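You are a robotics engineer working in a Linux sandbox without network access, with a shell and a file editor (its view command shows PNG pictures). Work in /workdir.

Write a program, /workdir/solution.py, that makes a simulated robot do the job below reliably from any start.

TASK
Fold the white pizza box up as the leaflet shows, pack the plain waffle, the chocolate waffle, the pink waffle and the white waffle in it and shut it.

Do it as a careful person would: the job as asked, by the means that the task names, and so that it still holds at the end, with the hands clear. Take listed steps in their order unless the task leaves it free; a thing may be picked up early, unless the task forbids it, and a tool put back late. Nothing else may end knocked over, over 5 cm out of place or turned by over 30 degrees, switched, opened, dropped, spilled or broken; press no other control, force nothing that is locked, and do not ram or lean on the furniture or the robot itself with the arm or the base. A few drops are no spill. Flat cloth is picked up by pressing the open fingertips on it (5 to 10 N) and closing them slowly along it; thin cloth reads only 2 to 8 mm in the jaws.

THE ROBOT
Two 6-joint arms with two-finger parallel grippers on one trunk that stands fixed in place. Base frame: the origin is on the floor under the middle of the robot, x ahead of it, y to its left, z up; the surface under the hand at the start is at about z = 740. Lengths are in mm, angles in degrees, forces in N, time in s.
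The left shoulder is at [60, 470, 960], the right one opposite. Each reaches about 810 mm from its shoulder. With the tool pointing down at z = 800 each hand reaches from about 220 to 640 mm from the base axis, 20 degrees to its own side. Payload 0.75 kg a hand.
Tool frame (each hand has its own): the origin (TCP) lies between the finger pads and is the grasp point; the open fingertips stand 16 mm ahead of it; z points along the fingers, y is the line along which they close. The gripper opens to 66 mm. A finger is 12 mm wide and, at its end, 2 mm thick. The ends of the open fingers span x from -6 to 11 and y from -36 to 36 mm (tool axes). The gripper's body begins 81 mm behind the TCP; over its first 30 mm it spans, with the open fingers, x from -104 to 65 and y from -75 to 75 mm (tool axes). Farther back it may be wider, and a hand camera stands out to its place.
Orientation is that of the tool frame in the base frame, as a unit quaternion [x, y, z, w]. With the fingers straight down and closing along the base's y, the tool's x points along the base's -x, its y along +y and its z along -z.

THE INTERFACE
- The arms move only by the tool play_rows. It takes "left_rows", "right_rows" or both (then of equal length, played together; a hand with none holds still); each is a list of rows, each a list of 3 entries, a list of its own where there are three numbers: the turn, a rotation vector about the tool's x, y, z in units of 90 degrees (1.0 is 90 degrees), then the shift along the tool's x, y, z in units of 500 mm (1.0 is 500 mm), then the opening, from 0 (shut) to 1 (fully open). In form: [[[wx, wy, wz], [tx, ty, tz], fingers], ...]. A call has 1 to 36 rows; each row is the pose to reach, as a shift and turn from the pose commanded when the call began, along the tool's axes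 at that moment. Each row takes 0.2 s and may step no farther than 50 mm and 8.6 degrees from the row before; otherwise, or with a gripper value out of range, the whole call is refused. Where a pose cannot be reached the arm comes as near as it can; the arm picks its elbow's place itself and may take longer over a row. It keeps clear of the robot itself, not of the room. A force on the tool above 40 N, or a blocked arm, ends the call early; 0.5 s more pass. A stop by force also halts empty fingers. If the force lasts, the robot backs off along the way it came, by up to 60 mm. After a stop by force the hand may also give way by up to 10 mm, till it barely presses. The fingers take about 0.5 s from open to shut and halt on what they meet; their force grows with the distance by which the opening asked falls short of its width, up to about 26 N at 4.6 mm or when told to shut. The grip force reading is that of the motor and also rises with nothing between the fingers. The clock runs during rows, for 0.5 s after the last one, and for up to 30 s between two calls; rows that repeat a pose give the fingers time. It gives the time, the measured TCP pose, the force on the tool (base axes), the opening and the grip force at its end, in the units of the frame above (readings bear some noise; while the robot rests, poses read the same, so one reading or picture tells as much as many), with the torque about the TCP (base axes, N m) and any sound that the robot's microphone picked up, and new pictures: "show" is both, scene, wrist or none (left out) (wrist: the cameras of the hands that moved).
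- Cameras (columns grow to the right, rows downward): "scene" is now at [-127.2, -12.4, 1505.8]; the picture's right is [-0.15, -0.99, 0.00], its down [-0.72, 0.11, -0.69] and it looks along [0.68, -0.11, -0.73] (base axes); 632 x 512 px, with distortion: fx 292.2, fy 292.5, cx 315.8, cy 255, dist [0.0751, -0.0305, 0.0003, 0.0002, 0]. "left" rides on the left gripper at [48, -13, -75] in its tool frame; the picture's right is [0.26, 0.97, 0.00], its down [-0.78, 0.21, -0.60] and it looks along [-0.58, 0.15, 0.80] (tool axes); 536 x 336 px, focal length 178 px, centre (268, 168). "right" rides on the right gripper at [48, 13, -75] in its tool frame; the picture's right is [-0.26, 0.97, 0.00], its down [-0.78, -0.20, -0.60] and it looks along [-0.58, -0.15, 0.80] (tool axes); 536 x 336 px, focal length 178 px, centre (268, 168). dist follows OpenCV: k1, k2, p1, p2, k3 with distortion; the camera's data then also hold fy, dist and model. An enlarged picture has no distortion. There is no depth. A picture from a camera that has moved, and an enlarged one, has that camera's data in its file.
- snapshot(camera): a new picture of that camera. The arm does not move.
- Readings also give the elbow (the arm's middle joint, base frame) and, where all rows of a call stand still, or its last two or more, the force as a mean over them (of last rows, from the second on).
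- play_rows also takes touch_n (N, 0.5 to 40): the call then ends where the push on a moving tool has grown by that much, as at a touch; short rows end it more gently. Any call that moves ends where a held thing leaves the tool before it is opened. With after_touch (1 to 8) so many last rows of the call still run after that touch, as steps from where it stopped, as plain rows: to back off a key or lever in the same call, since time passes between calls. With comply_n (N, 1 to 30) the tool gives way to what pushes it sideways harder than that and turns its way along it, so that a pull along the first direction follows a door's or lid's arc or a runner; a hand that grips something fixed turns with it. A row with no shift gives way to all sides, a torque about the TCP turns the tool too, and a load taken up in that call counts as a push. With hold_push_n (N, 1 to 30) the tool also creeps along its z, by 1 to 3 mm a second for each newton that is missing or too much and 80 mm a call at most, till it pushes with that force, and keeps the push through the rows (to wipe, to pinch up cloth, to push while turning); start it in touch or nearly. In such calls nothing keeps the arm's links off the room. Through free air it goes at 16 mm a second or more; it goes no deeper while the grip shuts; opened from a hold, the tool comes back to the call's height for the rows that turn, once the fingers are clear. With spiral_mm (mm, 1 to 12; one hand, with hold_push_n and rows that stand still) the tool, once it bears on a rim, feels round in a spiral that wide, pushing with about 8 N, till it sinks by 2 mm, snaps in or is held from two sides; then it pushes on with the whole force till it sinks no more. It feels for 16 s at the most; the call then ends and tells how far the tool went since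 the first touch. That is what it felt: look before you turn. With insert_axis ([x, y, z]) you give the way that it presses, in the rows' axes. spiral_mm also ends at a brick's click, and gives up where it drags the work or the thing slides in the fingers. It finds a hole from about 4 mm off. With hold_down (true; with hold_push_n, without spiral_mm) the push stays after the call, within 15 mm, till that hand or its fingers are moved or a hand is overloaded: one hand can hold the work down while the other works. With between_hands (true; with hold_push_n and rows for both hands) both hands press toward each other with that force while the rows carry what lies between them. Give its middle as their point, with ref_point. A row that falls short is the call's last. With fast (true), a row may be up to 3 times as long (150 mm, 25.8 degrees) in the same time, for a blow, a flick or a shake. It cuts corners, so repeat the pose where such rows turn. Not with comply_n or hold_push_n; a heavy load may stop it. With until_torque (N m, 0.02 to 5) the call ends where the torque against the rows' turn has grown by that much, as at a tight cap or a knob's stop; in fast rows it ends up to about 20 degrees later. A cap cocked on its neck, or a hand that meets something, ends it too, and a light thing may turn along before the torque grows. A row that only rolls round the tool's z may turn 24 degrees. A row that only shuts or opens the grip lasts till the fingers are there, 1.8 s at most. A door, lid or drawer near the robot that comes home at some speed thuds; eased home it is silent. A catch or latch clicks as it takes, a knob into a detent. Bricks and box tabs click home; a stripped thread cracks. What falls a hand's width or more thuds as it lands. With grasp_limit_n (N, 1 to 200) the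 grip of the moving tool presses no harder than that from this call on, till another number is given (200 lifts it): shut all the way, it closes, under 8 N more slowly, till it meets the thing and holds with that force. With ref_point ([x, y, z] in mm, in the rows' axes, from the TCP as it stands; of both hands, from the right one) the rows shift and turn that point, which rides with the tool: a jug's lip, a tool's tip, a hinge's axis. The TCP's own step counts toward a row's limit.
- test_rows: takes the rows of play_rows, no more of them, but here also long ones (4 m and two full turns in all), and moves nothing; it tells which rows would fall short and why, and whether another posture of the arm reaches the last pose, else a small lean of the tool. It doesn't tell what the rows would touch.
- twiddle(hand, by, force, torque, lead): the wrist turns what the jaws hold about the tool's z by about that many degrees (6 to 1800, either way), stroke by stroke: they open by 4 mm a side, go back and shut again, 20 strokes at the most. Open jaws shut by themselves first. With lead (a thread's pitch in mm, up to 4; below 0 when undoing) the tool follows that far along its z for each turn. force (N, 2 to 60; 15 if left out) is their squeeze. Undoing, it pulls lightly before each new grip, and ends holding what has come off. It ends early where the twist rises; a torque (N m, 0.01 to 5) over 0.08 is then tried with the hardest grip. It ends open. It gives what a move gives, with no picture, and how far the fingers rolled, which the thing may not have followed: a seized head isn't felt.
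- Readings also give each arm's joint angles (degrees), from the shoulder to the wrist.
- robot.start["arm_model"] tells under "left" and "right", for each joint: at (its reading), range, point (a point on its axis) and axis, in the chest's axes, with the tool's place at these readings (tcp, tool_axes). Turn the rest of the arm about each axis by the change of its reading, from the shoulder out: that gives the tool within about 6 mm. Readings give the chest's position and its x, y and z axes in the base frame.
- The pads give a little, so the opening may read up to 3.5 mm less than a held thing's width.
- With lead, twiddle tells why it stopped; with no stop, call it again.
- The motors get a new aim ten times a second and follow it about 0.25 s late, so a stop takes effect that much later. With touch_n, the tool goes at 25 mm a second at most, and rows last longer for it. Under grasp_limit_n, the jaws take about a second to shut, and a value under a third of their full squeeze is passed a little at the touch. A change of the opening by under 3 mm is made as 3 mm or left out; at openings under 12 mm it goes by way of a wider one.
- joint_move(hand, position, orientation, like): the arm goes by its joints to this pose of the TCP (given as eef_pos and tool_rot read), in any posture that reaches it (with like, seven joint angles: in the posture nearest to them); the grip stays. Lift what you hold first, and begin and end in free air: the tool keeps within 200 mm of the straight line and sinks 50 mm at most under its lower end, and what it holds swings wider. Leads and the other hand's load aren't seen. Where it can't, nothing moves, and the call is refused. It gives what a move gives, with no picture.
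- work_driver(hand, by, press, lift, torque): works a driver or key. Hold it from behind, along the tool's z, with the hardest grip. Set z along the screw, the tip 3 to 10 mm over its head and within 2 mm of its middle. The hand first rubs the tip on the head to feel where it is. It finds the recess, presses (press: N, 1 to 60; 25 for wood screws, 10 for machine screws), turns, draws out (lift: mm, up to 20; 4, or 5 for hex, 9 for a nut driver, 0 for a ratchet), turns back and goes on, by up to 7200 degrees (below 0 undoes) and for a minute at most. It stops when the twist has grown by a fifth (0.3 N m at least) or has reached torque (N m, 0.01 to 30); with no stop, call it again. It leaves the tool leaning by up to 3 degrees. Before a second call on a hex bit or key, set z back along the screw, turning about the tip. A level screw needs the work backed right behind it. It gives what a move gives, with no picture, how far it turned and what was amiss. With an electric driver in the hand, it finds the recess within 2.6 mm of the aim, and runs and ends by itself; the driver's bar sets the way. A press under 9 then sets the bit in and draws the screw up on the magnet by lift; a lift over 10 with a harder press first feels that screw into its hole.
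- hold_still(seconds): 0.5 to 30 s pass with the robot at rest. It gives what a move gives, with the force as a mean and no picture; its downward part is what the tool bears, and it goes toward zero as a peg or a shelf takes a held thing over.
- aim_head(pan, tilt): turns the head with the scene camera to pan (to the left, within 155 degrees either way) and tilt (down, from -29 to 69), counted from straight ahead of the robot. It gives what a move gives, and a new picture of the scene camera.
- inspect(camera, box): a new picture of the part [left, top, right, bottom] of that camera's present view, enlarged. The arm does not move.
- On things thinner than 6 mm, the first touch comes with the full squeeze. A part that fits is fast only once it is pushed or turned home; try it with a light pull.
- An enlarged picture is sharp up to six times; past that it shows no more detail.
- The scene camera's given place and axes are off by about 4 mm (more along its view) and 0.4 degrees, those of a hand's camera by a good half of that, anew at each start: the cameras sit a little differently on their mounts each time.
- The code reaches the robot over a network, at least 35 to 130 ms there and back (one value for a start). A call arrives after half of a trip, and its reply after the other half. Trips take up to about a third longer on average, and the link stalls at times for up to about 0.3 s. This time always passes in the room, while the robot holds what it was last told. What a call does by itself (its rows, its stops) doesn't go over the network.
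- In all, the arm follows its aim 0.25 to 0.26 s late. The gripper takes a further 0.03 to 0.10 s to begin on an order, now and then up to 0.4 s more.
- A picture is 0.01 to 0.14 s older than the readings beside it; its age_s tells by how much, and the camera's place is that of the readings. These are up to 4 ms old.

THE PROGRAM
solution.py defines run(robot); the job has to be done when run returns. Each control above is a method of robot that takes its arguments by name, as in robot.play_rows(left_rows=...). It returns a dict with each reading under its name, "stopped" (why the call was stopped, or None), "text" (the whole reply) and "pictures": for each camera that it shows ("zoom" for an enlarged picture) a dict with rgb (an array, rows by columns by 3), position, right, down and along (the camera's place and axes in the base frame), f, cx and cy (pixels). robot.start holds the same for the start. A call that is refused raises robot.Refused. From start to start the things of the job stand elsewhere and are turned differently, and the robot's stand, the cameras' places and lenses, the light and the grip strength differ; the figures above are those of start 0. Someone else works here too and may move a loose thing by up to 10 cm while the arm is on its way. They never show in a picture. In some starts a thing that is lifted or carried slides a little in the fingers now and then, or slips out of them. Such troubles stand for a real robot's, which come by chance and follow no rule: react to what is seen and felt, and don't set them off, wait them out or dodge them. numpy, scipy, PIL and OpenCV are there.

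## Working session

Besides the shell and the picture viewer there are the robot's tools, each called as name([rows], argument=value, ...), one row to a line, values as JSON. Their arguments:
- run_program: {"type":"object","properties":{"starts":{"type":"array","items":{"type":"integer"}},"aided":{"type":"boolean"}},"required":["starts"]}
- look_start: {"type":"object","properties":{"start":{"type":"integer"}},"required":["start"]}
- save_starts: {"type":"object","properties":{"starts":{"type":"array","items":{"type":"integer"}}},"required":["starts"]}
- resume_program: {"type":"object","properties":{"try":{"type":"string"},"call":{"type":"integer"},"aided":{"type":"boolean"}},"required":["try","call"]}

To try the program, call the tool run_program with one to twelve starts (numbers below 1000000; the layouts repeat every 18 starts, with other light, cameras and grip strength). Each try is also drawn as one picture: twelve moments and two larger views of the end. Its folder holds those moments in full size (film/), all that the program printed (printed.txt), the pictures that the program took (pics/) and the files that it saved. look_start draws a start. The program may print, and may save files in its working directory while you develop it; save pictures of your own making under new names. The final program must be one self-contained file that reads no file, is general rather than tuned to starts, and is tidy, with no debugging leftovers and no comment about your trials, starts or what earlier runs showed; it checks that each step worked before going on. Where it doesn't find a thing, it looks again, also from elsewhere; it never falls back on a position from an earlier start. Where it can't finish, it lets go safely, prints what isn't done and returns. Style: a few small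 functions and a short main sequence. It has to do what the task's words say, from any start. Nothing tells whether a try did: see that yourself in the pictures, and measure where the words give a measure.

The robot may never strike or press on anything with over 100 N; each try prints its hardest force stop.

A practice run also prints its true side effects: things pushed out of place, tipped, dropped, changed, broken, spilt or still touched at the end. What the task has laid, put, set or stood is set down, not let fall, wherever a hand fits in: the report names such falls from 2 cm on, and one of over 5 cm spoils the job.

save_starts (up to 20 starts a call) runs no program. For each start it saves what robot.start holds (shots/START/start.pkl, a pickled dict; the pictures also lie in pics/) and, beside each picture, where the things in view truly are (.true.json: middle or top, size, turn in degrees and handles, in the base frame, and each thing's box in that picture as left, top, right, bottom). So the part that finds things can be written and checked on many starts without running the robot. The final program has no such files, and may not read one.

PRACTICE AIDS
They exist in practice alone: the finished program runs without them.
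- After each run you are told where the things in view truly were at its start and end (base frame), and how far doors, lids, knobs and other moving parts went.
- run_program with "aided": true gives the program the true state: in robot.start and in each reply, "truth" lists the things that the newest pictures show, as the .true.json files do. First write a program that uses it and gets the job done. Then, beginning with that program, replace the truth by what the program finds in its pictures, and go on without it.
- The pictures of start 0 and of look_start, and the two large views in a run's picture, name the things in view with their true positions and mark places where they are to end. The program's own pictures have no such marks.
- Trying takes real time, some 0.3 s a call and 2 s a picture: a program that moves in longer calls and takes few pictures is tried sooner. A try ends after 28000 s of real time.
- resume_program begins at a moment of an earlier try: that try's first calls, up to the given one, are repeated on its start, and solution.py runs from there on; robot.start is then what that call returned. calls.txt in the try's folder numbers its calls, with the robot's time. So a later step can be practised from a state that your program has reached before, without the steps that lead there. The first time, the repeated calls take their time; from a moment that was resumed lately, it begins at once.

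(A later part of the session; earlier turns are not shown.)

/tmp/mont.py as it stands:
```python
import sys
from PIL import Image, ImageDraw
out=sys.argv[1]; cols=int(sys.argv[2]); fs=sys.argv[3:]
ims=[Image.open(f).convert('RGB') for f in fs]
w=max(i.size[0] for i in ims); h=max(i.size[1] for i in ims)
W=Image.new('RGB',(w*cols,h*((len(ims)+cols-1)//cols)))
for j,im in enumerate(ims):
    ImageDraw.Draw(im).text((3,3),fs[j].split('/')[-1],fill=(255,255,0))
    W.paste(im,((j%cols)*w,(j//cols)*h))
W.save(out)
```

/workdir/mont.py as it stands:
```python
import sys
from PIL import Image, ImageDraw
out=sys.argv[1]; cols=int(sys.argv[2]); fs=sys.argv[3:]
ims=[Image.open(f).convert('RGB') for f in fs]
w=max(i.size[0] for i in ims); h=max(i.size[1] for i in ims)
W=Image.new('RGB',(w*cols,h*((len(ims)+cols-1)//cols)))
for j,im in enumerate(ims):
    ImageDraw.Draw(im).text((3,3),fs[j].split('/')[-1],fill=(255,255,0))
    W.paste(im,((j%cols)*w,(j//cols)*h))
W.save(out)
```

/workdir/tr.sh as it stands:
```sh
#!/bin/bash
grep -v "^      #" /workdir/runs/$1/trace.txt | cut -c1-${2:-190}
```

```bash
cd /workdir && cat roll_an.py; python3 roll_an.py 1 070_start52 070_start53 070_start55 070_start56 070_start57 070_start58 070_start59 070_start60 070_start62 070_start64 070_start54 070_start68 2>&1 | cut -c1-220
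```

```text
import sys
from q import *
def rolls(run, full=False):
    cur=[]; truth={}
    for l in open(f'runs/{run}/trace.txt'):
        m=__import__('re').match(r'      #(\d+) .* TRUE (.*)',l)
        if m: truth[int(m.group(1))]=m.group(2)
    for k,c,who,A,r,b in calls(run):
        if c=='play_rows' and (who==['carry','roll_over'] or who[0] in('roll_over','click_tabs')):
            arm=max(A.values(),key=lambda a:-local(b,a.tip())[1]) if who[0]!='click_tabs' else arm
            p,R=arm.pose(); t=sorted((local(b,p+R@fingertip(s,arm.width)) for s in (-1,1)),key=lambda v:-v[1]); F=turn(UP,b.pose[2]).T@arm.force
            o=A['left' if arm.name=='right' else 'right']; ot=local(b,o.tip())
            cur.append((k,who[0][:3],f"{k} {who[0][:3]} w{arm.width:.0f} in({t[0][1]:.0f},{t[0][2]:.0f}) out({t[1][1]:.0f},{t[1][2]:.0f}) F({F[1]:.0f},{F[2]:.0f})"+(f" o{ot} F{o.force[2]:.0f}" if who[0]=='click_tabs' else '')+(' CLICK' if 'click' in r.get('heard','') else ''),arm.width))
    return cur
if __name__=='__main__':
    for run in sys.argv[2:]:
        print('==',run); cur=rolls(run); n=0
        for a,b in zip(cur,[(0,)]+cur):
            if a[0]-b[0]>8: n+=1; print('--')
            if n>int(sys.argv[1]): break
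            print(a[2])
== 070_start52
--
356 car w0 in(-175,14) out(-175,14) F(1,-4)
357 car w0 in(-159,31) out(-159,31) F(0,-4)
358 car w0 in(-138,51) out(-138,51) F(-0,-3)
359 car w0 in(-118,64) out(-118,64) F(1,-4)
360 car w0 in(-96,71) out(-96,71) F(-2,1)
361 car w16 in(-84,69) out(-98,60) F(-1,2)
362 car w66 in(-81,74) out(-134,35) F(1,3)
363 car w62 in(-79,72) out(-119,25) F(0,3)
364 car w42 in(-70,73) out(-97,42) F(1,-4)
365 car w35 in(-60,66) out(-86,43) F(-0,-4)
366 car w35 in(-56,55) out(-88,41) F(-4,1)
367 car w35 in(-51,47) out(-84,39) F(-3,1)
368 car w32 in(-54,36) out(-86,33) F(-4,1)
369 car w29 in(-53,28) out(-82,27) F(-5,0)
370 car w26 in(-57,20) out(-82,20) F(-5,2)
371 car w20 in(-60,15) out(-80,15) F(-4,2)
372 car w20 in(-61,15) out(-80,14) F(-3,1)
373 rol w0 in(-78,10) out(-78,10) F(2,-4)
--
== 070_start53
--
345 car w0 in(-179,11) out(-179,11) F(-3,-4)
346 car w0 in(-166,32) out(-166,32) F(-6,-3)
347 car w0 in(-143,51) out(-143,51) F(-4,0)
348 car w0 in(-118,67) out(-118,67) F(-5,-2)
349 car w0 in(-94,69) out(-94,69) F(-4,2)
350 car w16 in(-79,74) out(-92,65) F(-1,4)
351 car w66 in(-76,74) out(-129,35) F(-1,5)
352 car w59 in(-79,70) out(-117,25) F(-1,4)
353 car w42 in(-72,69) out(-100,39) F(-2,-4)
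354 car w34 in(-67,67) out(-92,45) F(-8,0)
355 car w34 in(-56,60) out(-87,46) F(-6,8)
356 car w34 in(-48,53) out(-81,44) F(-7,11)
357 car w32 in(-47,38) out(-78,34) F(-4,6)
358 car w29 in(-50,27) out(-78,26) F(-4,8)
359 car w25 in(-53,20) out(-78,20) F(-5,8)
360 car w23 in(-54,19) out(-77,19) F(-2,19)
361 car w23 in(-54,19) out(-77,19) F(-3,26)
362 rol w21 in(-57,19) out(-78,19) F(5,4)
363 rol w20 in(-58,19) out(-78,19) F(0,7)
364 rol w18 in(-60,18) out(-78,18) F(-0,1)
365 rol w14 in(-65,20) out(-78,20) F(5,0)
--
== 070_start55
--
325 car w0 in(-174,13) out(-174,13) F(2,-4)
326 car w0 in(-162,31) out(-162,31) F(-3,-4)
327 car w0 in(-144,48) out(-144,48) F(-4,-6)
328 car w0 in(-122,65) out(-122,65) F(-7,1)
329 car w0 in(-100,75) out(-100,75) F(-7,5)
330 car w16 in(-82,76) out(-95,67) F(-1,6)
331 car w66 in(-76,75) out(-129,37) F(-1,6)
332 car w60 in(-77,70) out(-116,25) F(-0,5)
333 car w42 in(-68,69) out(-96,38) F(-2,-1)
334 car w37 in(-59,67) out(-86,42) F(-8,5)
335 car w36 in(-47,62) out(-79,47) F(-6,11)
336 car w33 in(-45,60) out(-77,52) F(-11,20)
337 car w32 in(-44,58) out(-76,54) F(-16,29)
338 car w0 in(-167,25) out(-167,25) F(0,2)
339 car w0 in(-190,2) out(-190,2) F(2,-4)
--
== 070_start56
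--
334 car w0 in(-174,13) out(-174,13) F(-0,-4)
335 car w0 in(-162,31) out(-162,31) F(-2,-5)
336 car w0 in(-143,49) out(-143,49) F(-3,-0)
337 car w0 in(-122,66) out(-122,66) F(-4,-0)
338 car w0 in(-96,73) out(-96,73) F(-4,3)
339 car w16 in(-80,73) out(-94,64) F(-2,7)
340 car w66 in(-78,72) out(-131,34) F(-1,5)
341 car w60 in(-79,70) out(-118,24) F(-2,3)
342 car w42 in(-71,71) out(-99,40) F(-3,-3)
343 car w35 in(-64,68) out(-90,45) F(-6,-1)
344 car w35 in(-54,59) out(-86,45) F(-6,8)
345 car w32 in(-48,51) out(-79,42) F(-3,6)
346 car w32 in(-46,38) out(-78,34) F(-2,5)
347 car w27 in(-51,28) out(-79,27) F(-1,2)
348 car w27 in(-51,25) out(-79,24) F(2,8)
349 car w24 in(-55,19) out(-78,19) F(-0,2)
350 car w23 in(-55,18) out(-78,18) F(5,5)
351 car w22 in(-56,17) out(-78,17) F(-1,12)
352 car w22 in(-56,17) out(-78,17) F(1,17)
353 rol w20 in(-57,17) out(-78,16) F(6,4)
354 rol w19 in(-58,17) out(-78,17) F(1,6)
355 rol w17 in(-61,17) out(-78,17) F(0,-4)
356 rol w8 in(-69,18) out(-77,18) F(3,-2)
362 cli w8 in(-72,22) out(-80,22) F(3,-3) o[ 84.9 -76.3  64.3] F2
363 cli w8 in(-72,23) out(-80,22) F(2,-4) o[ 85.9 -74.6  57.3] F3
364 cli w8 in(-72,23) out(-81,23) F(3,-5) o[ 86.3 -74.8  54.4] F9
365 cli w8 in(-72,23) out(-81,23) F(2,-5) o[ 86.3 -74.9  54.2] F16
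366 cli w11 in(-71,23) out(-82,23) F(-0,-3) o[ 86.4 -74.3  51.5] F15 CLICK
367 cli w11 in(-71,23) out(-82,23) F(-0,-3) o[ 83.4 -74.7  66.5] F-4
== 070_start57
--
382 car w0 in(-173,12) out(-173,12) F(-1,-5)
383 car w0 in(-162,31) out(-162,31) F(-2,-5)
384 car w0 in(-142,50) out(-142,50) F(-4,-5)
385 car w0 in(-122,66) out(-122,66) F(-4,-3)
386 car w0 in(-99,73) out(-99,73) F(-5,2)
387 car w16 in(-80,76) out(-93,66) F(-1,8)
388 car w66 in(-76,74) out(-129,35) F(-1,8)
389 car w60 in(-77,72) out(-116,26) F(-1,6)
390 car w42 in(-69,71) out(-97,39) F(-2,0)
391 car w35 in(-57,67) out(-83,44) F(-1,1)
392 car w35 in(-49,58) out(-81,43) F(-1,7)
393 car w32 in(-51,46) out(-83,38) F(-2,6)
394 car w33 in(-52,38) out(-84,34) F(-1,7)
395 car w27 in(-55,27) out(-82,26) F(-2,5)
396 car w25 in(-54,23) out(-80,23) F(1,6)
397 car w21 in(-56,18) out(-78,18) F(5,10)
398 car w21 in(-58,14) out(-79,14) F(7,6)
399 rol w12 in(-65,13) out(-77,13) F(7,-4)
--
== 070_start58
--
334 car w0 in(-174,13) out(-174,13) F(-0,-4)
335 car w0 in(-162,32) out(-162,32) F(-3,-3)
336 car w0 in(-144,49) out(-144,49) F(-4,-0)
337 car w0 in(-121,65) out(-121,65) F(-4,-2)
338 car w0 in(-98,72) out(-98,72) F(-5,3)
339 car w16 in(-81,74) out(-94,65) F(-2,7)
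340 car w66 in(-76,73) out(-129,34) F(-0,6)
341 car w60 in(-79,71) out(-117,25) F(-1,5)
342 car w42 in(-68,72) out(-95,41) F(-3,-2)
343 car w36 in(-60,69) out(-87,44) F(-3,1)
344 car w36 in(-46,64) out(-79,48) F(-3,14)
345 car w34 in(-40,59) out(-73,50) F(-3,22)
346 car w32 in(-40,58) out(-71,54) F(-9,33)
347 car w33 in(-39,59) out(-72,55) F(-2,8)
348 car w0 in(-149,39) out(-149,39) F(2,2)
349 car w0 in(-191,1) out(-191,1) F(1,-4)
--
== 070_start59
--
394 car w0 in(-178,11) out(-178,11) F(-4,-4)
395 car w0 in(-166,32) out(-166,32) F(-7,-2)
396 car w0 in(-142,51) out(-142,51) F(-5,-0)
397 car w0 in(-117,67) out(-117,67) F(-4,-2)
398 car w0 in(-95,70) out(-95,70) F(-5,2)
399 car w16 in(-79,74) out(-93,65) F(-1,3)
400 car w66 in(-78,74) out(-131,35) F(-1,4)
401 car w60 in(-78,70) out(-117,25) F(-0,2)
402 car w42 in(-73,70) out(-101,39) F(-1,-5)
403 car w34 in(-66,67) out(-92,44) F(-9,0)
404 car w35 in(-54,61) out(-86,47) F(-7,8)
405 car w35 in(-48,53) out(-81,44) F(-7,11)
406 car w31 in(-46,37) out(-77,34) F(-3,6)
407 car w28 in(-50,27) out(-78,25) F(-4,6)
408 car w24 in(-54,20) out(-78,20) F(2,4)
409 car w24 in(-54,17) out(-78,16) F(1,6)
410 car w22 in(-55,16) out(-77,16) F(-1,14)
411 car w22 in(-55,16) out(-77,16) F(-5,16)
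412 rol w18 in(-59,15) out(-77,15) F(3,4)
413 rol w8 in(-69,16) out(-77,16) F(3,1)
419 cli w8 in(-72,16) out(-80,16) F(1,1) o[ 85.4 -75.4  62.7] F2
420 cli w8 in(-72,16) out(-80,16) F(2,1) o[ 84.7 -76.7  60.8] F2
421 cli w8 in(-72,16) out(-80,16) F(2,0) o[ 84.7 -75.2  54.6] F10
422 cli w8 in(-72,16) out(-81,16) F(2,0) o[ 84.7 -75.2  54.4] F15
423 cli w11 in(-71,16) out(-83,16) F(1,-0) o[ 85.8 -74.7  52.3] F14 CLICK
424 cli w11 in(-72,16) out(-84,16) F(1,-0) o[ 84.9 -75.2  65.3] F-4
== 070_start60
--
370 car w0 in(-174,13) out(-174,13) F(-0,-6)
371 car w0 in(-163,31) out(-163,31) F(-2,-5)
372 car w0 in(-144,50) out(-144,50) F(-4,0)
373 car w0 in(-121,66) out(-121,66) F(-4,-2)
374 car w0 in(-98,73) out(-98,73) F(-4,2)
375 car w16 in(-81,75) out(-94,66) F(-0,7)
376 car w66 in(-77,73) out(-130,34) F(-0,7)
377 car w60 in(-78,71) out(-117,25) F(-1,6)
378 car w42 in(-69,72) out(-97,40) F(-3,-1)
379 car w36 in(-58,68) out(-85,44) F(-3,1)
380 car w35 in(-48,58) out(-80,44) F(-2,6)
381 car w32 in(-50,46) out(-81,38) F(-2,4)
382 car w32 in(-51,38) out(-83,34) F(-2,6)
383 car w27 in(-53,27) out(-80,26) F(-1,5)
384 car w25 in(-56,21) out(-81,21) F(0,6)
385 car w22 in(-57,19) out(-79,19) F(1,16)
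386 car w21 in(-58,14) out(-79,14) F(2,11)
387 rol w11 in(-68,12) out(-78,12) F(6,-3)
393 cli w8 in(-73,13) out(-81,13) F(2,-3) o[ 85.2 -76.9  63.1] F3
394 cli w8 in(-73,13) out(-81,13) F(2,-4) o[ 85.4 -75.9  57.4] F3
395 cli w8 in(-74,13) out(-82,13) F(2,-5) o[ 85.5 -76.8  56. ] F12
396 cli w8 in(-74,13) out(-82,13) F(2,-5) o[ 85.8 -76.8  55.8] F16
397 cli w9 in(-74,13) out(-83,13) F(0,-5) o[ 85.6 -76.6  55.2] F16
398 cli w9 in(-74,14) out(-83,14) F(1,-1) o[ 85.6 -76.7  55.2] F17
399 cli w9 in(-74,14) out(-83,14) F(0,0) o[ 85.7 -76.7  55.1] F20
400 cli w11 in(-72,14) out(-84,14) F(-0,-1) o[ 85.4 -76.1  54.7] F17
401 cli w8 in(-74,14) out(-82,14) F(1,0) o[ 85.3 -76.   54.6] F20
402 cli w8 in(-74,14) out(-82,14) F(1,-0) o[ 85.6 -76.2  54.5] F24
403 cli w11 in(-73,14) out(-84,14) F(0,-2) o[ 85.6 -76.3  54.5] F24
404 cli w8 in(-74,14) out(-82,14) F(1,-1) o[ 85.6 -76.2  54.5] F24
405 cli w8 in(-74,15) out(-82,15) F(1,-0) o[ 85.9 -78.8  68.5] F-4
406 cli w8 in(-73,15) out(-82,15) F(1,-1) o[ 85.4 -80.6  63.2] F3
407 cli w8 in(-73,15) out(-82,15) F(-0,-0) o[ 85.7 -78.9  57.9] F2
408 cli w8 in(-73,15) out(-82,15) F(-0,0) o[ 86.2 -78.2  55.1] F10
409 cli w8 in(-73,15) out(-82,15) F(2,-0) o[ 86.4 -78.4  54.8] F16
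410 cli w13 in(-71,15) out(-84,15) F(2,0) o[ 86.2 -78.2  54.7] F16
411 cli w9 in(-74,15) out(-82,15) F(2,1) o[ 86.1 -78.1  54.7] F16
412 cli w9 in(-74,15) out(-82,15) F(1,1) o[ 86.2 -78.4  54.6] F21
413 cli w11 in(-72,15) out(-83,15) F(0,-2) o[ 86.2 -78.2  54.7] F19
414 cli w8 in(-74,15) out(-82,15) F(1,-0) o[ 86.1 -77.9  54.5] F19
415 cli w8 in(-74,15) out(-82,15) F(2,0) o[ 86.3 -78.2  54.4] F26
416 cli w11 in(-72,15) out(-83,15) F(2,-1) o[ 86.1 -77.6  53.2] F25 CLICK
417 cli w11 in(-72,15) out(-83,15) F(2,-1) o[ 84.5 -78.6  65.8] F-5
== 070_start62
--
358 car w0 in(-174,12) out(-174,12) F(-0,-5)
359 car w0 in(-161,31) out(-161,31) F(-2,-4)
360 car w0 in(-143,50) out(-143,50) F(-3,0)
361 car w0 in(-123,66) out(-123,66) F(-4,-3)
362 car w0 in(-97,73) out(-97,73) F(-4,4)
363 car w16 in(-79,76) out(-92,66) F(-1,6)
364 car w66 in(-77,73) out(-130,34) F(-0,4)
365 car w60 in(-77,71) out(-116,25) F(-2,6)
366 car w42 in(-71,70) out(-99,39) F(-2,-2)
367 car w35 in(-65,68) out(-91,45) F(-6,1)
368 car w35 in(-56,60) out(-88,46) F(-6,9)
369 car w32 in(-48,49) out(-79,41) F(-4,7)
370 car w29 in(-50,37) out(-79,34) F(-2,6)
371 car w27 in(-53,27) out(-80,26) F(-4,6)
372 car w25 in(-55,20) out(-80,20) F(-4,6)
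373 car w22 in(-57,19) out(-79,19) F(-2,18)
374 car w22 in(-57,18) out(-79,18) F(-2,19)
375 rol w19 in(-61,18) out(-79,17) F(5,1)
376 rol w8 in(-70,18) out(-79,18) F(-5,11)
382 cli w8 in(-70,18) out(-78,18) F(-3,8) o[ 86.  -74.   60.5] F1
383 cli w8 in(-70,18) out(-78,18) F(-2,7) o[ 85.9 -72.4  55.9] F2
384 cli w8 in(-70,18) out(-78,18) F(-2,7) o[ 85.6 -72.7  54.1] F9
385 cli w8 in(-70,18) out(-78,18) F(-2,7) o[ 85.5 -72.6  54. ] F15
386 cli w11 in(-70,17) out(-81,17) F(-0,2) o[ 84.5 -70.6  52.1] F14 CLICK
387 cli w11 in(-70,17) out(-82,17) F(-1,2) o[ 84.5 -72.8  66.2] F-5
== 070_start64
--
310 car w0 in(-179,12) out(-179,12) F(-3,-3)
311 car w0 in(-167,32) out(-167,32) F(-8,-2)
312 car w0 in(-141,51) out(-141,51) F(-4,0)
313 car w0 in(-118,67) out(-118,67) F(-3,-2)
314 car w0 in(-95,70) out(-95,70) F(-5,2)
315 car w16 in(-81,72) out(-94,62) F(-1,3)
316 car w66 in(-78,73) out(-131,34) F(-0,4)
317 car w60 in(-78,70) out(-117,24) F(-2,2)
318 car w42 in(-71,71) out(-99,40) F(-3,-4)
319 car w35 in(-66,68) out(-92,45) F(-5,-0)
320 car w35 in(-54,61) out(-85,46) F(-7,7)
321 car w32 in(-49,52) out(-80,43) F(-6,10)
322 car w31 in(-47,37) out(-78,33) F(-2,7)
323 car w28 in(-49,29) out(-77,28) F(-2,3)
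324 car w28 in(-50,26) out(-77,25) F(3,7)
325 car w24 in(-53,18) out(-77,18) F(-2,5)
326 car w22 in(-54,17) out(-76,17) F(-0,15)
327 car w22 in(-54,16) out(-76,16) F(3,18)
328 rol w20 in(-56,16) out(-76,16) F(7,0)
329 rol w19 in(-58,16) out(-77,16) F(3,3)
330 rol w12 in(-65,17) out(-76,17) F(-0,0)
336 cli w8 in(-72,18) out(-80,18) F(2,1) o[ 83.9 -76.4  64.9] F2
337 cli w8 in(-72,18) out(-80,18) F(1,-1) o[ 84.7 -74.3  57.2] F2
338 cli w8 in(-72,19) out(-81,19) F(1,-0) o[ 85.2 -74.3  55.3] F11
339 cli w8 in(-72,19) out(-81,19) F(1,-1) o[ 85.2 -74.5  55.1] F17
340 cli w11 in(-71,19) out(-82,19) F(1,-1) o[ 85.9 -74.5  53.1] F15 CLICK
341 cli w11 in(-71,19) out(-82,19) F(2,-0) o[ 84.9 -76.4  70.4] F-3
== 070_start54
--
321 car w0 in(-179,11) out(-179,11) F(-2,-5)
322 car w0 in(-165,32) out(-165,32) F(-6,-2)
323 car w0 in(-143,51) out(-143,51) F(-6,1)
324 car w0 in(-117,67) out(-117,67) F(-5,-2)
325 car w0 in(-94,70) out(-94,70) F(-4,3)
326 car w16 in(-79,73) out(-92,64) F(-1,6)
327 car w66 in(-78,73) out(-131,34) F(-2,5)
328 car w60 in(-77,71) out(-116,25) F(-2,4)
329 car w42 in(-72,71) out(-100,40) F(-2,-4)
330 car w36 in(-66,68) out(-93,44) F(-7,-0)
331 car w34 in(-54,61) out(-84,47) F(-5,7)
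332 car w34 in(-46,50) out(-79,42) F(-3,7)
333 car w31 in(-47,39) out(-78,35) F(-2,5)
334 car w26 in(-52,28) out(-79,27) F(-4,8)
335 car w23 in(-55,18) out(-78,18) F(-3,7)
336 car w22 in(-56,17) out(-78,17) F(3,13)
337 car w22 in(-56,17) out(-78,17) F(1,17)
338 rol w18 in(-60,17) out(-78,17) F(5,2)
339 rol w13 in(-64,17) out(-78,17) F(-0,11)
340 rol w8 in(-71,17) out(-79,17) F(4,0)
346 cli w8 in(-74,18) out(-82,18) F(1,1) o[ 83.9 -78.2  62.5] F2
347 cli w8 in(-74,18) out(-82,18) F(1,0) o[ 85.3 -75.3  55.3] F3
348 cli w8 in(-74,18) out(-82,18) F(1,0) o[ 85.6 -75.1  53.8] F12
349 cli w8 in(-74,18) out(-82,18) F(2,-1) o[ 85.5 -75.1  53.7] F15
350 cli w11 in(-72,18) out(-84,18) F(3,-2) o[ 85.9 -74.6  51.4] F15 CLICK
351 cli w11 in(-72,18) out(-84,19) F(3,-1) o[ 85.3 -76.8  66.2] F-4
== 070_start68
--
310 car w0 in(-178,10) out(-178,10) F(-3,-4)
311 car w0 in(-164,32) out(-164,32) F(-7,-2)
312 car w0 in(-143,51) out(-143,51) F(-5,0)
313 car w0 in(-121,67) out(-121,67) F(-4,-1)
314 car w0 in(-93,71) out(-93,71) F(-5,3)
315 car w16 in(-78,74) out(-91,65) F(-1,5)
316 car w66 in(-77,74) out(-130,35) F(-0,6)
317 car w60 in(-78,70) out(-117,25) F(-1,4)
318 car w41 in(-71,67) out(-99,37) F(-1,-4)
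319 car w34 in(-66,66) out(-91,43) F(-7,-0)
320 car w34 in(-56,60) out(-88,46) F(-8,8)
321 car w34 in(-49,52) out(-82,43) F(-8,11)
322 car w31 in(-49,50) out(-80,46) F(-10,22)
323 car w28 in(-50,25) out(-79,23) F(-4,6)
324 car w23 in(-55,18) out(-78,18) F(-4,7)
325 car w22 in(-56,18) out(-78,18) F(-1,15)
326 car w22 in(-56,17) out(-78,17) F(-0,19)
327 rol w18 in(-59,17) out(-77,16) F(6,1)
328 rol w17 in(-60,17) out(-78,17) F(3,6)
329 rol w8 in(-70,17) out(-78,17) F(7,-2)
335 cli w8 in(-74,18) out(-83,18) F(2,-0) o[ 84.  -77.9  63.3] F1
336 cli w8 in(-74,18) out(-83,18) F(3,-1) o[ 85.5 -77.9  58.3] F2
337 cli w8 in(-75,18) out(-83,18) F(3,1) o[ 85.4 -77.4  54.5] F10
338 cli w8 in(-75,18) out(-83,18) F(3,0) o[ 85.5 -77.4  54.4] F14
339 cli w12 in(-73,18) out(-85,18) F(1,-3) o[ 89.2 -78.1  52.8] F14 CLICK
340 cli w11 in(-74,19) out(-85,19) F(0,-1) o[ 83.6 -76.9  65.9] F-3
```

```bash
cd /workdir && for s in 52 53 55 56 57 58 59 60 62 64 54 68; do echo "== $s"; awk '/roll_over/ && !d {print last; print tr; d=1} /LOOK/ {last=$0}' runs/070_start$s/trace.txt | cut -c1-200 | grep -v '^$'; grep -m1 "cost plan_roll\|cost act <lambda>\|cost act w" runs/070_start$s/trace.txt; done; cat q.py
```

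```text
== 52
  LOOK #346 0.85 [419.  122.2 181.8] liner=36 rs=88 rfe=91 rbe=85 ls=87 lfe=86 lbe=84 | off [ 4.   0.2 -0.2] 
    cost act w 57 ['left', '.', '.']
== 53
  LOOK #335 0.92 [420.  124.4 181.9] liner=17 rs=89 rfe=90 rbe=90 ls=88 lfe=89 lbe=88 | off [ 0.   2.4 -0.1] 
    cost act w 63 ['left', '.', '.']
== 55
  LOOK #315 0.86 [382.4  26.9   2.7] liner=28 rs=89 rfe=89 rbe=89 ls=88 lfe=90 lbe=90 | off [ 2.4  2.9 -0.3] 
    cost act w 16 ['right', '.', '.']
== 56
  LOOK #324 0.92 [419.9 130.4 184. ] liner=24 rs=88 rfe=88 rbe=88 ls=89 lfe=86 lbe=87 | off [-3.1 -0.6  0. ] 
    cost act w 59 ['left', '.', '.']
== 57
  LOOK #372 0.91 [418.6 130.1 184.1] liner=21 rs=88 rfe=88 rbe=88 ls=88 lfe=86 lbe=87 | off [-2.4 -6.9  0.1] 
    cost act w 64 ['left', '.', '.']
== 58
  LOOK #324 0.88 [417.5 111.  182.7] liner=23 rs=87 rfe=91 rbe=83 ls=88 lfe=87 lbe=85 | off [ 4.5 -1.  -0.3] 
    cost act w 53 ['left', '.', '.']
== 59
  LOOK #384 0.93 [421.1 122.3 181.7] liner=17 rs=88 rfe=88 rbe=90 ls=87 lfe=87 lbe=85 | off [ 3.1 -1.7 -0.3] 
    cost act w 58 ['left', '.', '.']
== 60
  LOOK #360 0.91 [420.  123.3 181.3] liner=21 rs=89 rfe=89 rbe=87 ls=88 lfe=87 lbe=86 | off [10.  -5.7  0.3] liner=-5
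    cost act w 61 ['left', '.', '.']
== 62
  LOOK #348 0.93 [415.7 107.5 181.3] liner=20 rs=89 rfe=89 rbe=89 ls=87 lfe=87 lbe=88 | off [ 4.7 -0.5 -0.7] 
    cost act w 51 ['left', '.', '.']
== 64
  LOOK #300 0.89 [421.2 123.1 181.5] liner=15 rs=88 rfe=88 rbe=88 ls=87 lfe=87 lbe=89 | off [ 1.2 -0.9  0.5] 
    cost act w 60 ['left', '.', '.']
== 54
  LOOK #311 0.92 [420.6 124.4 185.1] liner=16 rs=88 rfe=94 rbe=89 ls=90 lfe=86 lbe=86 | off [ 3.6 -3.6  0.1] 
    cost act w 56 ['left', '.', '.']
== 68
  LOOK #300 0.94 [420.5 108.8 183. ] liner=16 rs=88 rfe=89 rbe=88 ls=87 lfe=85 lbe=87 | off [4.5 2.8 0. ] 
    cost act w 51 ['left', '.', '.']
import pickle,glob,sys,numpy as np
exec(''.join(open(f).read() for f in sorted(glob.glob('/workdir/src/*.py'))))
np.set_printoptions(precision=1,suppress=True,linewidth=200)
start=pickle.load(open('/workdir/shots/16/start.pkl','rb'))
def states(run):
    return sorted((pickle.load(open(f,'rb')) for f in glob.glob(f'/workdir/runs/{run}/st*.pkl')),key=lambda s:s['calls'])
def boxes(run):
    import re
    LONG={(''.join(w[0] for w in k.split()) if ' ' in k else k):k for k in PANELS}
    return [(int(m.group(1)),Box(vec(*map(float,m.group(3).split())),**{LONG[a]:float(b) for a,b in (x.split('=') for x in m.group(4).split())})) for m in (re.match(r'  LOOK #(\d+) (?:wide )?(\S+) \[(.*?)\] (.*)\|',l) for l in open(f'/workdir/runs/{run}/trace.txt')) if m]
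def calls(run):
    S=boxes(run); A={n:Arm(n,start) for n in ('left','right')}
    for k,c,who,arms,r in pickle.load(open(f'/workdir/runs/{run}/num.pkl','rb')):
        for n,a in A.items(): a.q,a.error,a.aim,a.told=arms[n]; a.width=r.get(n+'_gripper_width',a.width); a.force=vec(*r.get(n+'_ft_force',a.force))
        s=[b for c_,b in S if c_<k]
        yield k,c,who,A,r,(s[-1] if s else None)
def local(b,p): return turn(UP,b.pose[2]).T@(p-vec(*b.pose[:2],TABLE))
```

```bash
cd /workdir && ./tr.sh 070_start58 200 | sed -n '/lock the front/,$p' | head -120
```

```text
STAGE 1_0 call 287 t=537 lock the front wall
STAGE 2_0 call 287 t=537 get the liner off the table
STAGE 3_0 call 287 t=537 move the box
    cost easiest tow -20 ['left', 'left side', 0, -10, -1]
  LOOK #298 0.88 [422.  125.2 181.9] rs=87 rfe=91 rbe=83 ls=89 lfe=87 lbe=86 | off [ 5.  -1.8 -0.1] 
    cost pinch_up act 0 ['left', 0, 0, 1]
  LOOK #311 0.87 [419.6 119.1 182.7] liner=15 rs=87 rfe=91 rbe=83 ls=88 lfe=87 lbe=86 | off [ 4.6 -0.9 -0.3] 
STAGE 2_1 call 311 t=584 get the liner off the table
    cost pinch_up act 0 ['left', 0, 0, 1]
  LOOK #324 0.88 [417.5 111.  182.7] liner=23 rs=87 rfe=91 rbe=83 ls=88 lfe=87 lbe=85 | off [ 4.5 -1.  -0.3] 
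    cost act w 53 ['left', '.', '.']
    cost roll_over act 12 ['.']
   STOP #347 ['carry', 'roll_over'] stopped in row 3 (left hand): the force on the tool passed its limit at 40 N (the readings are from after the 
  TROUBLE Trouble stopped in row 3 (left hand): the force on the tool passed its limit at 40 N (the readings are from after the stop); the @ act>roll_over>carry>play>check
  LOOK #358 0.81 [417.6 107.3 182.4] front=23 ledge=10 liner=74 rs=76 rfe=78 rbe=83 ls=80 lfe=86 lbe=86 | off [ 5.6 -1.7 -0.6] 
STAGE 1_1 call 358 t=671 lock the front wall
STAGE 2_0 call 358 t=671 square the sides
    cost easiest tow -28 ['left', 'right side', 0, 0, -1]
  LOOK #369 0.85 [419.9 124.3 181.8] front=19 ledge=10 liner=75 rs=86 rfe=86 rbe=83 ls=80 lfe=86 lbe=86 | off [ 4.9 -1.7 -0.2] liner=34
STAGE 2_1 call 369 t=691 square the sides
    cost easiest tow -10 ['left', 'left side', 0, -10, -1]
  LOOK #380 0.82 [422.7 124.6 181.9] front=18 ledge=10 liner=76 rs=85 rfe=86 rbe=83 ls=89 lfe=86 lbe=86 | off [ 5.7 -1.4 -0.1] liner=35
    cost act w 60 ['left', '.', '.']
    cost roll_over act 13 ['.']
   STOP #406 ['carry', 'roll_over'] stopped in row 3 (left hand): the held thing left the tool; the commanded pose is now the measured one
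   STOP #407 ['carry', 'roll_over'] stopped in row 4 (left hand): the held thing left the tool; the commanded pose is now the measured one
  TROUBLE Slip stopped in row 4 (left hand): the held thing left the tool; the commanded pose is now the measured one @ act>roll_over>carry>play>check
  LOOK #418 0.87 [421.7 129.5 182.4] front=49 ledge=30 liner=65 rs=85 rfe=86 rbe=83 ls=89 lfe=86 lbe=85 | off [ 4.7 -1.5 -0.6] 
STAGE 1_2 call 418 t=769 lock the front wall
    cost act w 61 ['left', '.', '.']
    cost roll_over act 14 ['.']
  TROUBLE Trouble the front wall has not rolled over @ act>roll_over
  LOOK #457 0.78 [423.3 126.6 181.4] front=7 ledge=30 liner=73 rs=85 rfe=86 rbe=83 ls=89 lfe=86 lbe=86 | off [ 5.3 -1.4 -0.6] 
STAGE 1_3 call 457 t=834 lock the front wall
STAGE 2_0 call 457 t=834 get the liner off the table
    cost pinch_up act 0 ['left', 0, 0, 1]
   STOP #465 ['pinch_up', 'act'] stopped in row 1 (left hand): the force on the tool passed its limit at 47 N (the readings are from after the 
  TROUBLE Trouble stopped in row 1 (left hand): the force on the tool passed its limit at 47 N (the readings are from after the stop); the @ act>pinch_up>grip>check
  LOOK #471 0.77 [424.6 116.3 181.3] front=5 ledge=30 liner=12 rs=85 rfe=86 rbe=83 ls=89 lfe=86 lbe=86 | off [ 5.6 -1.7 -0.7] 
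STAGE 2_1 call 471 t=857 get the liner off the table
    cost pinch_up act 15 ['left', 0, 0, 1]
  TROUBLE Trouble the finger has missed the edge @ act>pinch_up
  LOOK #484 0.78 [425.7 105.2 181.2] ledge=30 liner=12 rs=85 rfe=85 rbe=83 ls=89 lfe=86 lbe=86 | off [ 4.7 -1.8 -0.8] 
STAGE 2_2 call 484 t=881 get the liner off the table
STAGE 3_0 call 484 t=881 move the box
    cost easiest tow 0 ['left', 'right side', 0, 0, -1]
  LOOK #495 0.76 [420.7 124.1 181.5] ledge=30 liner=12 rs=86 rfe=86 rbe=83 ls=89 lfe=86 lbe=86 | off [ 5.7 -1.9 -0.5] 
    cost pinch_up act 7 ['left', 0, 0, 1]
  LOOK #508 0.22 [418.2 130.4 184.7] ledge=30 liner=20 rs=81 rfe=88 rbe=86 ls=85 lfe=89 lbe=83 | off [-2.8 47.4  0.7] 
  LOOK #509 0.23 [420.6 129.4 184.3] ledge=30 liner=10 rs=79 rfe=87 rbe=85 ls=87 lfe=87 lbe=82 | off [-0.4 46.4  0.3] 
  LOOK #511 wide 0.81 [426.5  81.7 183.8] ledge=30 liner=31 rs=77 rfe=69 rbe=83 ls=91 lfe=85 lbe=86 | off [ 5.5 -1.3 -0.2] 
  LOOK #512 0.82 [426.   81.6 183.8] ledge=30 liner=23 rs=77 rfe=69 rbe=83 ls=89 lfe=86 lbe=86 | off [ 5.  -1.4 -0.2] 
STAGE 2_0 call 512 t=928 move the box
    cost easiest tow -23 ['left', 'right side', 0, 0, -1]
  LOOK #523 0.79 [420.7 120.5 181.1] ledge=30 liner=20 rs=84 rfe=77 rbe=83 ls=89 lfe=86 lbe=85 | off [ 4.7 -1.5  0.1] 
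    cost act w 61 ['left', '.', '.']
    cost roll_over act 12 ['.']
  TROUBLE Trouble the front wall has not rolled over @ act>roll_over
  LOOK #562 0.90 [421.7 119.2 180.6] front=39 ledge=10 liner=43 rs=83 rfe=82 rbe=83 ls=88 lfe=86 lbe=85 | off [ 5.7 -1.8 -0.4] 
STAGE 1_4 call 562 t=1016 lock the front wall
    cost act w 61 ['left', '.', '.']
    cost roll_over act 12 ['.']
   STOP #585 ['carry', 'roll_over'] stopped in row 3 (left hand): the held thing left the tool; the commanded pose is now the measured one
   STOP #589 ['carry', 'roll_over'] stopped in row 2 (left hand): the held thing left the tool; the commanded pose is now the measured one
   TEXT #607 ['click_tabs', 'act'] heard: click, click
  LOOK #614 0.79 [419.  124.2 177.7] front=90 ledge=80 liner=100 rs=89 rfe=88 rbe=83 ls=89 lfe=88 lbe=86 | off [ 4.  -1.8 -0.3] 
STAGE 1_0 call 614 t=1101 get the right wing off the table
    cost pinch_up act 13 ['right', 0, 0, 1]
  LOOK #627 0.77 [424.9 123.6 178.7] front=90 ledge=80 liner=100 rs=89 rfe=88 rbe=83 rw=20 ls=89 lfe=88 lbe=86 | off [ 4.9 -1.4 -0.3] 
STAGE 1_0 call 627 t=1131 get the left wing off the table
STAGE 2_0 call 627 t=1131 move the box
    cost easiest tow 0 ['left', 'right side', 0, 0, -1]
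  LOOK #638 0.75 [385.3 126.7 180.4] front=90 ledge=80 liner=100 rs=89 rfe=88 rbe=83 rw=20 ls=89 lfe=88 lbe=85 | off [ 4.3 -1.3 -0.6] 
    cost pinch_up act 28 ['right', 15, 5, -1]
  LOOK #651 0.73 [381.2 126.8 176.6] front=90 ledge=80 liner=100 rs=89 rfe=88 rbe=83 rw=21 ls=89 lfe=88 lbe=86 lw=14 | off [ 4.2 -1.2 -0.4] 
  LOOK #652 0.73 [381.4 126.8 176.6] front=90 ledge=80 liner=100 rs=89 rfe=88 rbe=83 rw=20 ls=89 lfe=88 lbe=86 lw=14 | off [ 4.4 -1.2 -0.4] 
STAGE 1_1 call 652 t=1178 get the left wing off the table
    cost pinch_up act 15 ['right', 15, 5, -1]
  LOOK #665 0.76 [378.4 127.3 174.2] front=90 ledge=80 liner=100 rs=89 rfe=88 rbe=83 rw=15 ls=89 lfe=88 lbe=85 lw=27 | off [ 4.4 -1.7  0.2] 
STAGE 1_0 call 665 t=1206 get the flap off the table
    cost pinch_up act 3 ['right', 15, 0, 1]
  LOOK #678 0.76 [379.5 134.8 173.8] front=90 ledge=80 liner=100 flap=17 rs=89 rfe=88 rbe=82 rw=14 ls=89 lfe=88 lbe=85 lw=27 | off [ 4.5 -1.2 -0.2] 
STAGE 1_0 call 678 t=1236 raise the back wall
    cost easiest swing_up 0 [0, -1]
    cost easiest from_behind 4 [0, 90]
  LOOK #697 0.79 [379.2 137.1 174.4] front=90 ledge=80 liner=100 back=34 flap=21 rs=89 rfe=88 rbe=84 rw=21 ls=89 lfe=88 lbe=86 lw=29 | off [ 4.2 -0.9 -0.6] 
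STAGE 1_0 call 697 t=1276 fold the right wing
STAGE 2_0 call 697 t=1276 move the box
    cost easiest tow 3 ['left', 'front', 0, -10, 1]
  LOOK #708 0.87 [436.1 124.8 179.3] floor=34 front=90 ledge=80 liner=100 back=34 flap=20 rs=89 rfe=88 rbe=85 rw=21 ls=89 lfe=88 lbe=86 lw=28 | off [ 3.1 11.8  0.3] 
    cost sweep act 20 ['right', '.', '.']
  LOOK #733 0.83 [436.  125.4 179.4] floor=32 front=90 ledge=80 liner=100 back=32 flap=19 rs=89 rfe=88 rbe=85 rw=95 ls=89 lfe=88 lbe=86 lw=30 | off [ 4.  10.4  0.4] 
STAGE 1_0 call 733 t=1349 fold the left wing
STAGE 2_0 call 733 t=1349 move the box
    cost easiest tow 1 ['right', 'right side', 0, 0, 1]
  LOOK #744 0.84 [386.2 126.1 180.4] floor=32 front=90 ledge=80 liner=100 back=33 flap=19 rs=89 rfe=88 rbe=85 rw=94 ls=89 lfe=88 lbe=86 lw=27 | off [ 3.2 11.1 -0.6] 
    cost sweep act 27 ['right', '.', '.']
  LOOK #769 0.83 [386.4 126.1 180.4] floor=33 front=90 ledge=80 liner=100 back=33 flap=19 rs=89 rfe=88 rbe=85 rw=95 ls=89 lfe=88 lbe=86 lw=99 | off [ 3.4 11.1  0.4] 
STAGE 1_0 call 769 t=1420 fold the flap
    cost sweep act 23 ['right', '.', '.']
  LOOK #792 0.74 [386.8 126.5 180.2] front=90 ledge=80 liner=100 back=28 flap=70 rs=89 rfe=88 rbe=83 rw=93 ls=89 lfe=88 lbe=85 lw=99 | off [ 3.8 -1.5  0.2] 
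  LOOK #793 0.73 [387.2 126.3 180.2] front=90 ledge=80 liner=100 back=27 flap=71 rs=89 rfe=88 rbe=83 rw=94 ls=89 lfe=88 lbe=85 lw=98 | off [ 4.2 -1.7  0.2] 
STAGE 1_0 call 793 t=1466 move the box
    cost easiest tow 0 ['left', 'right side', 0, 0, -1]
  LOOK #804 0.73 [352.5 112.4 270. ] front=90 ledge=80 liner=100 back=26 flap=69 rs=89 rfe=88 rbe=86 rw=96 ls=89 lfe=88 lbe=88 lw=99 | off [ 5.5 -0.6  0. ] 
  LOOK #805 0.75 [352.2 112.2 270. ] front=90 ledge=80 liner=100 back=27 flap=70 rs=89 rfe=88 rbe=86 rw=97 ls=89 lfe=88 lbe=87 lw=99 | off [ 5.2 -0.8 -0. ] 
STAGE 1_0 call 805 t=1492 move the box
    cost easiest tow 2 ['left', 'front', 0, 0, -1]
  LOOK #816 0.64 [348.   69.7 360. ] front=90 ledge=80 liner=100 back=29 flap=69 rs=89 rfe=88 rbe=83 rw=100 ls=89 lfe=88 lbe=86 lw=97 | off [ 4.  -0.3  0. ] 
  LOOK #817 0.69 [348.3  70.  359.9] front=90 ledge=80 liner=100 back=28 flap=70 rs=89 rfe=88 rbe=84 rw=100 ls=89 lfe=88 lbe=87 lw=97 | off [ 4.3 -0.  -0.1] 
STAGE 1_0 call 817 t=1518 move the box
    cost easiest tow 1 ['right', 'front', 0, 0, -1]
  LOOK #828 0.20 [363.7 -45.4 365.4] floor=24 front=90 ledge=80 liner=100 back=26 flap=70 rs=89 rfe=88 rbe=84 rw=102 ls=89 lfe=88 lbe=59 lw=89 | off [-3.3 37.6  5.4] 
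  LOOK #829 0.17 [363.9 -41.9 365.9] floor=23 front=90 ledge=80 liner=100 back=27 flap=70 rs=89 rfe=88 rbe=84 rw=105 ls=89 lfe=88 lbe=44 lw=87 | off [-3.1 41.1  5.9] 
  LOOK #831 wide 0.60 [371.2 -95.  360.2] floor=32 front=90 ledge=80 liner=100 back=33 flap=73 rs=89 rfe=88 rbe=83 rw=102 ls=89 lfe=88 lbe=86 lw=96 | off [  4.2 -12.    0.2] 
  LOOK #832 0.58 [370.3 -95.4 360. ] floor=32 front=90 ledge=80 liner=100 back=33 flap=71 rs=89 rfe=88 rbe=83 rw=99 ls=89 lfe=88 lbe=86 lw=98 | off [  3.3 -12.4   0. ] 
  LOOK #834 wide 0.64 [372.7 -96.7 360.8] floor=31 front=90 ledge=80 liner=100 back=33 flap=73 rs=89 rfe=88 rbe=83 rw=102 ls=89 lfe=88 lbe=83 lw=96 | off [  5.7 -13.7   0.8] 
  LOOK #835 0.59 [371.  -97.1 360. ] floor=32 front=90 ledge=80 liner=100 back=33 flap=71 rs=89 rfe=88 rbe=83 rw=99 ls=89 lfe=88 lbe=86 lw=98 | off [  4.  -14.1   0. ] 
  LOOK #837 wide 0.65 [368.7 -92.7 359.7] floor=32 front=90 ledge=80 liner=100 back=34 flap=74 rs=89 rfe=88 rbe=85 rw=103 ls=89 lfe=88 lbe=90 lw=96 | off [ 1.7 -9.7 -0.3] 
  LOOK #838 0.58 [368.8 -94.3 359.7] floor=33 front=90 ledge=80 liner=100 back=33 flap=70 rs=89 rfe=88 rbe=83 rw=99 ls=89 lfe=88 lbe=87 lw=98 | off [  1.8 -11.3  -0.3] 
```

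```bash
cd /workdir && grep -E "^      #(79[3-9]|8[0-2][0-9]) " runs/070_start58/trace.txt | cut -c1-200; echo; grep -E "^      #(58[0-9]|59[0-9]|60[0-9]|61[0-4]) " runs/070_start58/trace.txt | cut -c1-200; grep -i -n "heard" runs/070_start58/trace.txt
```

```text
      #793 1466s inspe sighting<sighting 
      #794 1471s joint come_down<tow L tip[257.8 187.7 940.9] F[-2.  4. -0.] w0.0 
      #795 1474s play_ come_down<tow L tip[276.8 129.2 803.7] F[ 1. -0.  2.] w38.0 
      #796 1476s play_ come_down<tow L tip[278.8 130.4 797.3] F[ 0. -1.  2.] w38.0 
      #797 1478s play_ tow<achieve L tip[277.8 132.2 760.1] F[-1.  3.  1.] w38.0 
      #798 1479s play_ tow<achieve L tip[280.4 127.6 762.7] F[-1.  2. -3.] w1.8 
      #799 1485s play_ tow<achieve L tip[344.3   4.7 762.8] F[-4.  7.  2.] w1.8 
      #800 1486s play_ tow<achieve L tip[344.3   4.8 762.4] F[ 2. -5.  0.] w32.0 
      #801 1488s play_ tow<achieve L tip[342.8   2.7 797.5] F[ 1. -3. -4.] w32.0 
      #802 1490s play_ rise<tow L tip[325.7  50.8 924.4] F[ 4. -8.  1.] w32.0 
      #803 1492s joint park<look L tip[291.4 398.6 996.5] F[ 4. -1.  1.] w32.0 
      #804 1492s inspe sighting<sighting 
      #805 1492s inspe sighting<sighting 
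      #806 1498s joint come_down<tow L tip[255.3 173.1 939. ] F[-3.  4. -1.] w32.0 
      #807 1501s play_ come_down<tow L tip[275.6 116.7 805. ] F[ 1. -1.  3.] w38.0 
      #808 1502s play_ come_down<tow L tip[275.6 116.4 796.9] F[ 1. -1.  2.] w38.0 
      #809 1504s play_ tow<achieve L tip[274.8 117.1 761.5] F[ 1. -1.  2.] w38.0 
      #810 1506s play_ tow<achieve L tip[275.7 114.5 762.2] F[-1.  2.  0.] w8.3 
      #811 1511s play_ tow<achieve L tip[342.4  -7.1 762.4] F[-4.  7.  0.] w8.3 
      #812 1513s play_ tow<achieve L tip[342.4  -7.1 761.9] F[ 3. -5.  0.] w32.2 
      #813 1514s play_ tow<achieve L tip[342.2  -6.2 797.2] F[ 1. -1. -4.] w32.2 
      #814 1516s play_ rise<tow L tip[326.6  40.8 922.2] F[ 6. -8.  0.] w32.2 
      #815 1518s joint park<look L tip[291.7 399.1 996.7] F[ 2. -1.  2.] w32.2 
      #816 1518s inspe sighting<sighting TRUE flap=69 lw=99
      #817 1518s inspe sighting<sighting 
      #818 1524s joint come_down<tow R tip[324.1 -63.2 945.4] F[-4. -8. -2.] w0.0 
      #819 1527s play_ come_down<tow R tip[344.8  -6.3 805.9] F[1. 2. 3.] w38.2 
      #820 1528s play_ come_down<tow R tip[345.9  -6.5 798.3] F[1. 1. 3.] w38.2 
      #821 1530s play_ tow<achieve R tip[344.5  -6.3 761.9] F[1. 1. 2.] w38.2 
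      #822 1532s play_ tow<achieve R tip[345.1  -6.1 762.4] F[-5. -7.  1.] w8.3 
      #823 1538s play_ tow<achieve R tip[ 366.7 -137.7  762.1] F[ 5.  6. -2.] w8.3 
      #824 1539s play_ tow<achieve R tip[ 367.2 -136.8  763.3] F[ 2.  2. -2.] w32.5 
      #825 1541s play_ tow<achieve R tip[ 366.6 -138.3  799.1] F[-0. -1. -4.] w32.2 
      #826 1544s play_ rise<tow R tip[ 343.7 -180.6  926.1] F[ 5.  5. -1.] w32.0 
      #827 1545s joint park<look R tip[ 293.2 -398.6  996.9] F[4. 1. 2.] w32.0 
      #828 1545s inspe sighting<sighting 
      #829 1545s inspe sighting<sighting 

      #580 1049s play_ carry<roll_over L tip[443.2 204.  796. ] F[-1.  1. -2.] w42.1 
      #581 1050s play_ carry<roll_over L tip[444.5 194.1 795.6] F[-0.  3. -2.] w34.8 
      #582 1052s play_ carry<roll_over L tip[445.3 188.6 790.1] F[-5.  3.  4.] w34.6 
      #583 1053s play_ carry<roll_over L tip[445.2 185.2 785. ] F[-4.  3.  3.] w34.6 
      #584 1055s play_ carry<roll_over L tip[444.5 185.2 779.4] F[-2.  3.  7.] w31.7 
      #585 1056s play_ carry<roll_over L tip[443.7 184.3 775.6] F[ 2. -4.  2.] w33.8 
      #586 1058s play_ carry<roll_over L tip[441.6 184.3 766.8] F[ 5. -4.  8.] w28.3 R tip[421.   77.4 743.4] F[ 3.  6. 25.] w0.0 
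      #587 1059s play_ carry<roll_over L tip[441.2 186.9 762.2] F[-6.  4. 13.] w21.6 
      #588 1061s play_ carry<roll_over L tip[439.1 187.7 752.3] F[-0. -1.  9.] w20.3 
      #589 1062s play_ carry<roll_over L tip[438.9 187.9 751.1] F[-1. -1.  3.] w20.0 
      #590 1064s play_ carry<roll_over L tip[438.4 188.2 750.6] F[ 4. -6.  2.] w19.8 R tip[420.7  77.4 743.5] F[ 2.  5. 21.] w0.0 
      #591 1066s play_ roll_over<act L tip[438.3 192.6 750.1] F[ 5. -6. -3.] w8.1 
      #592 1069s play_ rise<roll_over R tip[404.5  33.  878.7] F[ 7.  7. -1.] w0.0 
      #593 1070s joint click_tabs<act R tip[373.5 -39.1 905.8] F[ 5.  6. -1.] w0.0 
      #594 1072s joint come_down<click_tabs R tip[320.2 135.3 909. ] F[-2. -4.  1.] w0.0 
      #595 1075s play_ come_down<click_tabs R tip[335.9 194.4 815.4] F[-0.  1.  1.] w0.0 
      #596 1076s play_ come_down<click_tabs R tip[335.4 193.9 806.2] F[-2. -9.  3.] w0.0 
      #597 1078s play_ click_tabs<act R tip[335.8 195.5 802.2] F[-2. -7.  3.] w0.0 
      #598 1079s play_ click_tabs<act R tip[336.3 195.9 801. ] F[-1. -6.  2.] w0.0 
      #599 1080s play_ click_tabs<act R tip[336.1 195.5 794.7] F[0. 2. 9.] w0.0 
      #600 1081s play_ click_tabs<act R tip[335.3 195.3 794. ] F[ 0.  2. 15.] w0.0 
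      #601 1082s play_ click_tabs<act L tip[442.1 197.3 751.9] F[ 2. -1. -4.] w9.1 
      #602 1083s play_ click_tabs<act L tip[442.4 197.6 752. ] F[ 2. -2.  0.] w8.1 
      #603 1084s play_ click_tabs<act R tip[334.5 195.1 793.4] F[-0.  3. 19.] w0.0 
      #604 1085s play_ click_tabs<act L tip[441.7 196.9 752.2] F[ 0. -1.  0.] w11.4 
      #605 1086s play_ click_tabs<act L tip[441.8 197.8 752.3] F[-2.  1.  0.] w8.3 
      #606 1087s play_ click_tabs<act R tip[334.2 194.5 792.7] F[-1.  1. 23.] w0.0 
      #607 1088s play_ click_tabs<act L tip[441.9 197.7 752.5] F[-0. -1. -2.] w11.2 
      #608 1090s play_ click_tabs<act R tip[335.8 197.  807.3] F[ 2.  8. -4.] w0.0 
      #609 1093s play_ rise<click_tabs R tip[324.9 148.5 914.5] F[ 2.  9. -2.] w0.0 
      #610 1095s play_ act<achieve L tip[442.7 197.3 749.5] F[-5.  3.  0.] w30.4 
      #611 1097s play_ rise<act L tip[409.9 235.1 874.6] F[ 5. -3. -1.] w30.4 
      #612 1099s joint park<look L tip[293.2 397.9 996.2] F[ 4. -2.  0.] w30.4 
      #613 1101s joint park<look R tip[ 292.9 -399.1  997.1] F[4. 3. 1.] w0.0 
      #614 1101s inspe sighting<sighting 
716:   TEXT #607 ['click_tabs', 'act'] heard: click, click
```

```bash
cd /workdir && cat lookpic.py; ls runs/070_start58 | head -80; tail -30 runs/070_start58/printed.txt | cut -c1-300
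```

```text
# lookpic.py run call... -> the picture file of each call
import sys, pickle, glob, os
run = sys.argv[1]; NUM = pickle.load(open(f'/workdir/runs/{run}/num.pkl', 'rb'))
files = sorted(glob.glob(f'/workdir/runs/{run}/pics/*.png'), key=lambda f: int(os.path.basename(f).split('_')[0]))
files = [f for f in files if not os.path.basename(f).startswith('000')]
calls = [n[0] for n in NUM if n[1] in ('inspect', 'snapshot', 'aim_head')]
assert len(files) == len(calls), (len(files), len(calls))
print(*[files[calls.index(int(c))] for c in sys.argv[2:]])
calls.txt
film
film.png
num.pkl
pics
printed.txt
solution.py
st120.pkl
st133.pkl
st168.pkl
st195.pkl
st222.pkl
st260.pkl
st287.pkl
st311.pkl
st358.pkl
st369.pkl
st418.pkl
st457.pkl
st46.pkl
st471.pkl
st484.pkl
st512.pkl
st562.pkl
st59.pkl
st614.pkl
st627.pkl
st652.pkl
st665.pkl
st678.pkl
st697.pkl
st72.pkl
st733.pkl
st769.pkl
st793.pkl
st805.pkl
st817.pkl
st838.pkl
st849.pkl
st862.pkl
st880.pkl
st898.pkl
st916.pkl
st934.pkl
st96.pkl
trace.txt
END t=1838 calls=978 retries=['get left side off x2', 'get right side off x2', 'get liner off table x2', 'square sides x2', 'get liner off table x3', 'lock front wall x5', 'get left wing off x2', 'move box x3', 'pack all waffles x4']
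```

```bash
cd /workdir && python3 mont.py /tmp/m.png 2 $(python3 lookpic.py 070_start58 793 805 817 831) && python3 -c "
from PIL import Image; im=Image.open('/tmp/m.png'); print(im.size)"; grep TRUE runs/070_start58/trace.txt | cut -c1-160 | sed -n '1,200p' | grep -E "#(6|7|8|9)[0-9][0-9] "
```

```text
(1264, 1022)
      #769 1420s inspe sighting<sighting TRUE rfe=90
      #816 1518s inspe sighting<sighting TRUE flap=69 lw=99
      #865 1634s snaps sight_waffle<sight_waffle TRUE ledge=46 front=49 liner=71 lfe=87
      #871 1646s snaps sight_waffle<sight_waffle TRUE rbe=83 rs=88 back=34 lbe=85 rfe=85 rw=96
      #889 1678s snaps sight_waffle<sight_waffle TRUE ls=88
      #907 1710s snaps sight_waffle<sight_waffle TRUE lbe=82
      #919 1729s snaps sight_waffle<sight_waffle TRUE rfe=81 rs=86
      #925 1742s snaps sight_waffle<sight_waffle TRUE front=38
```

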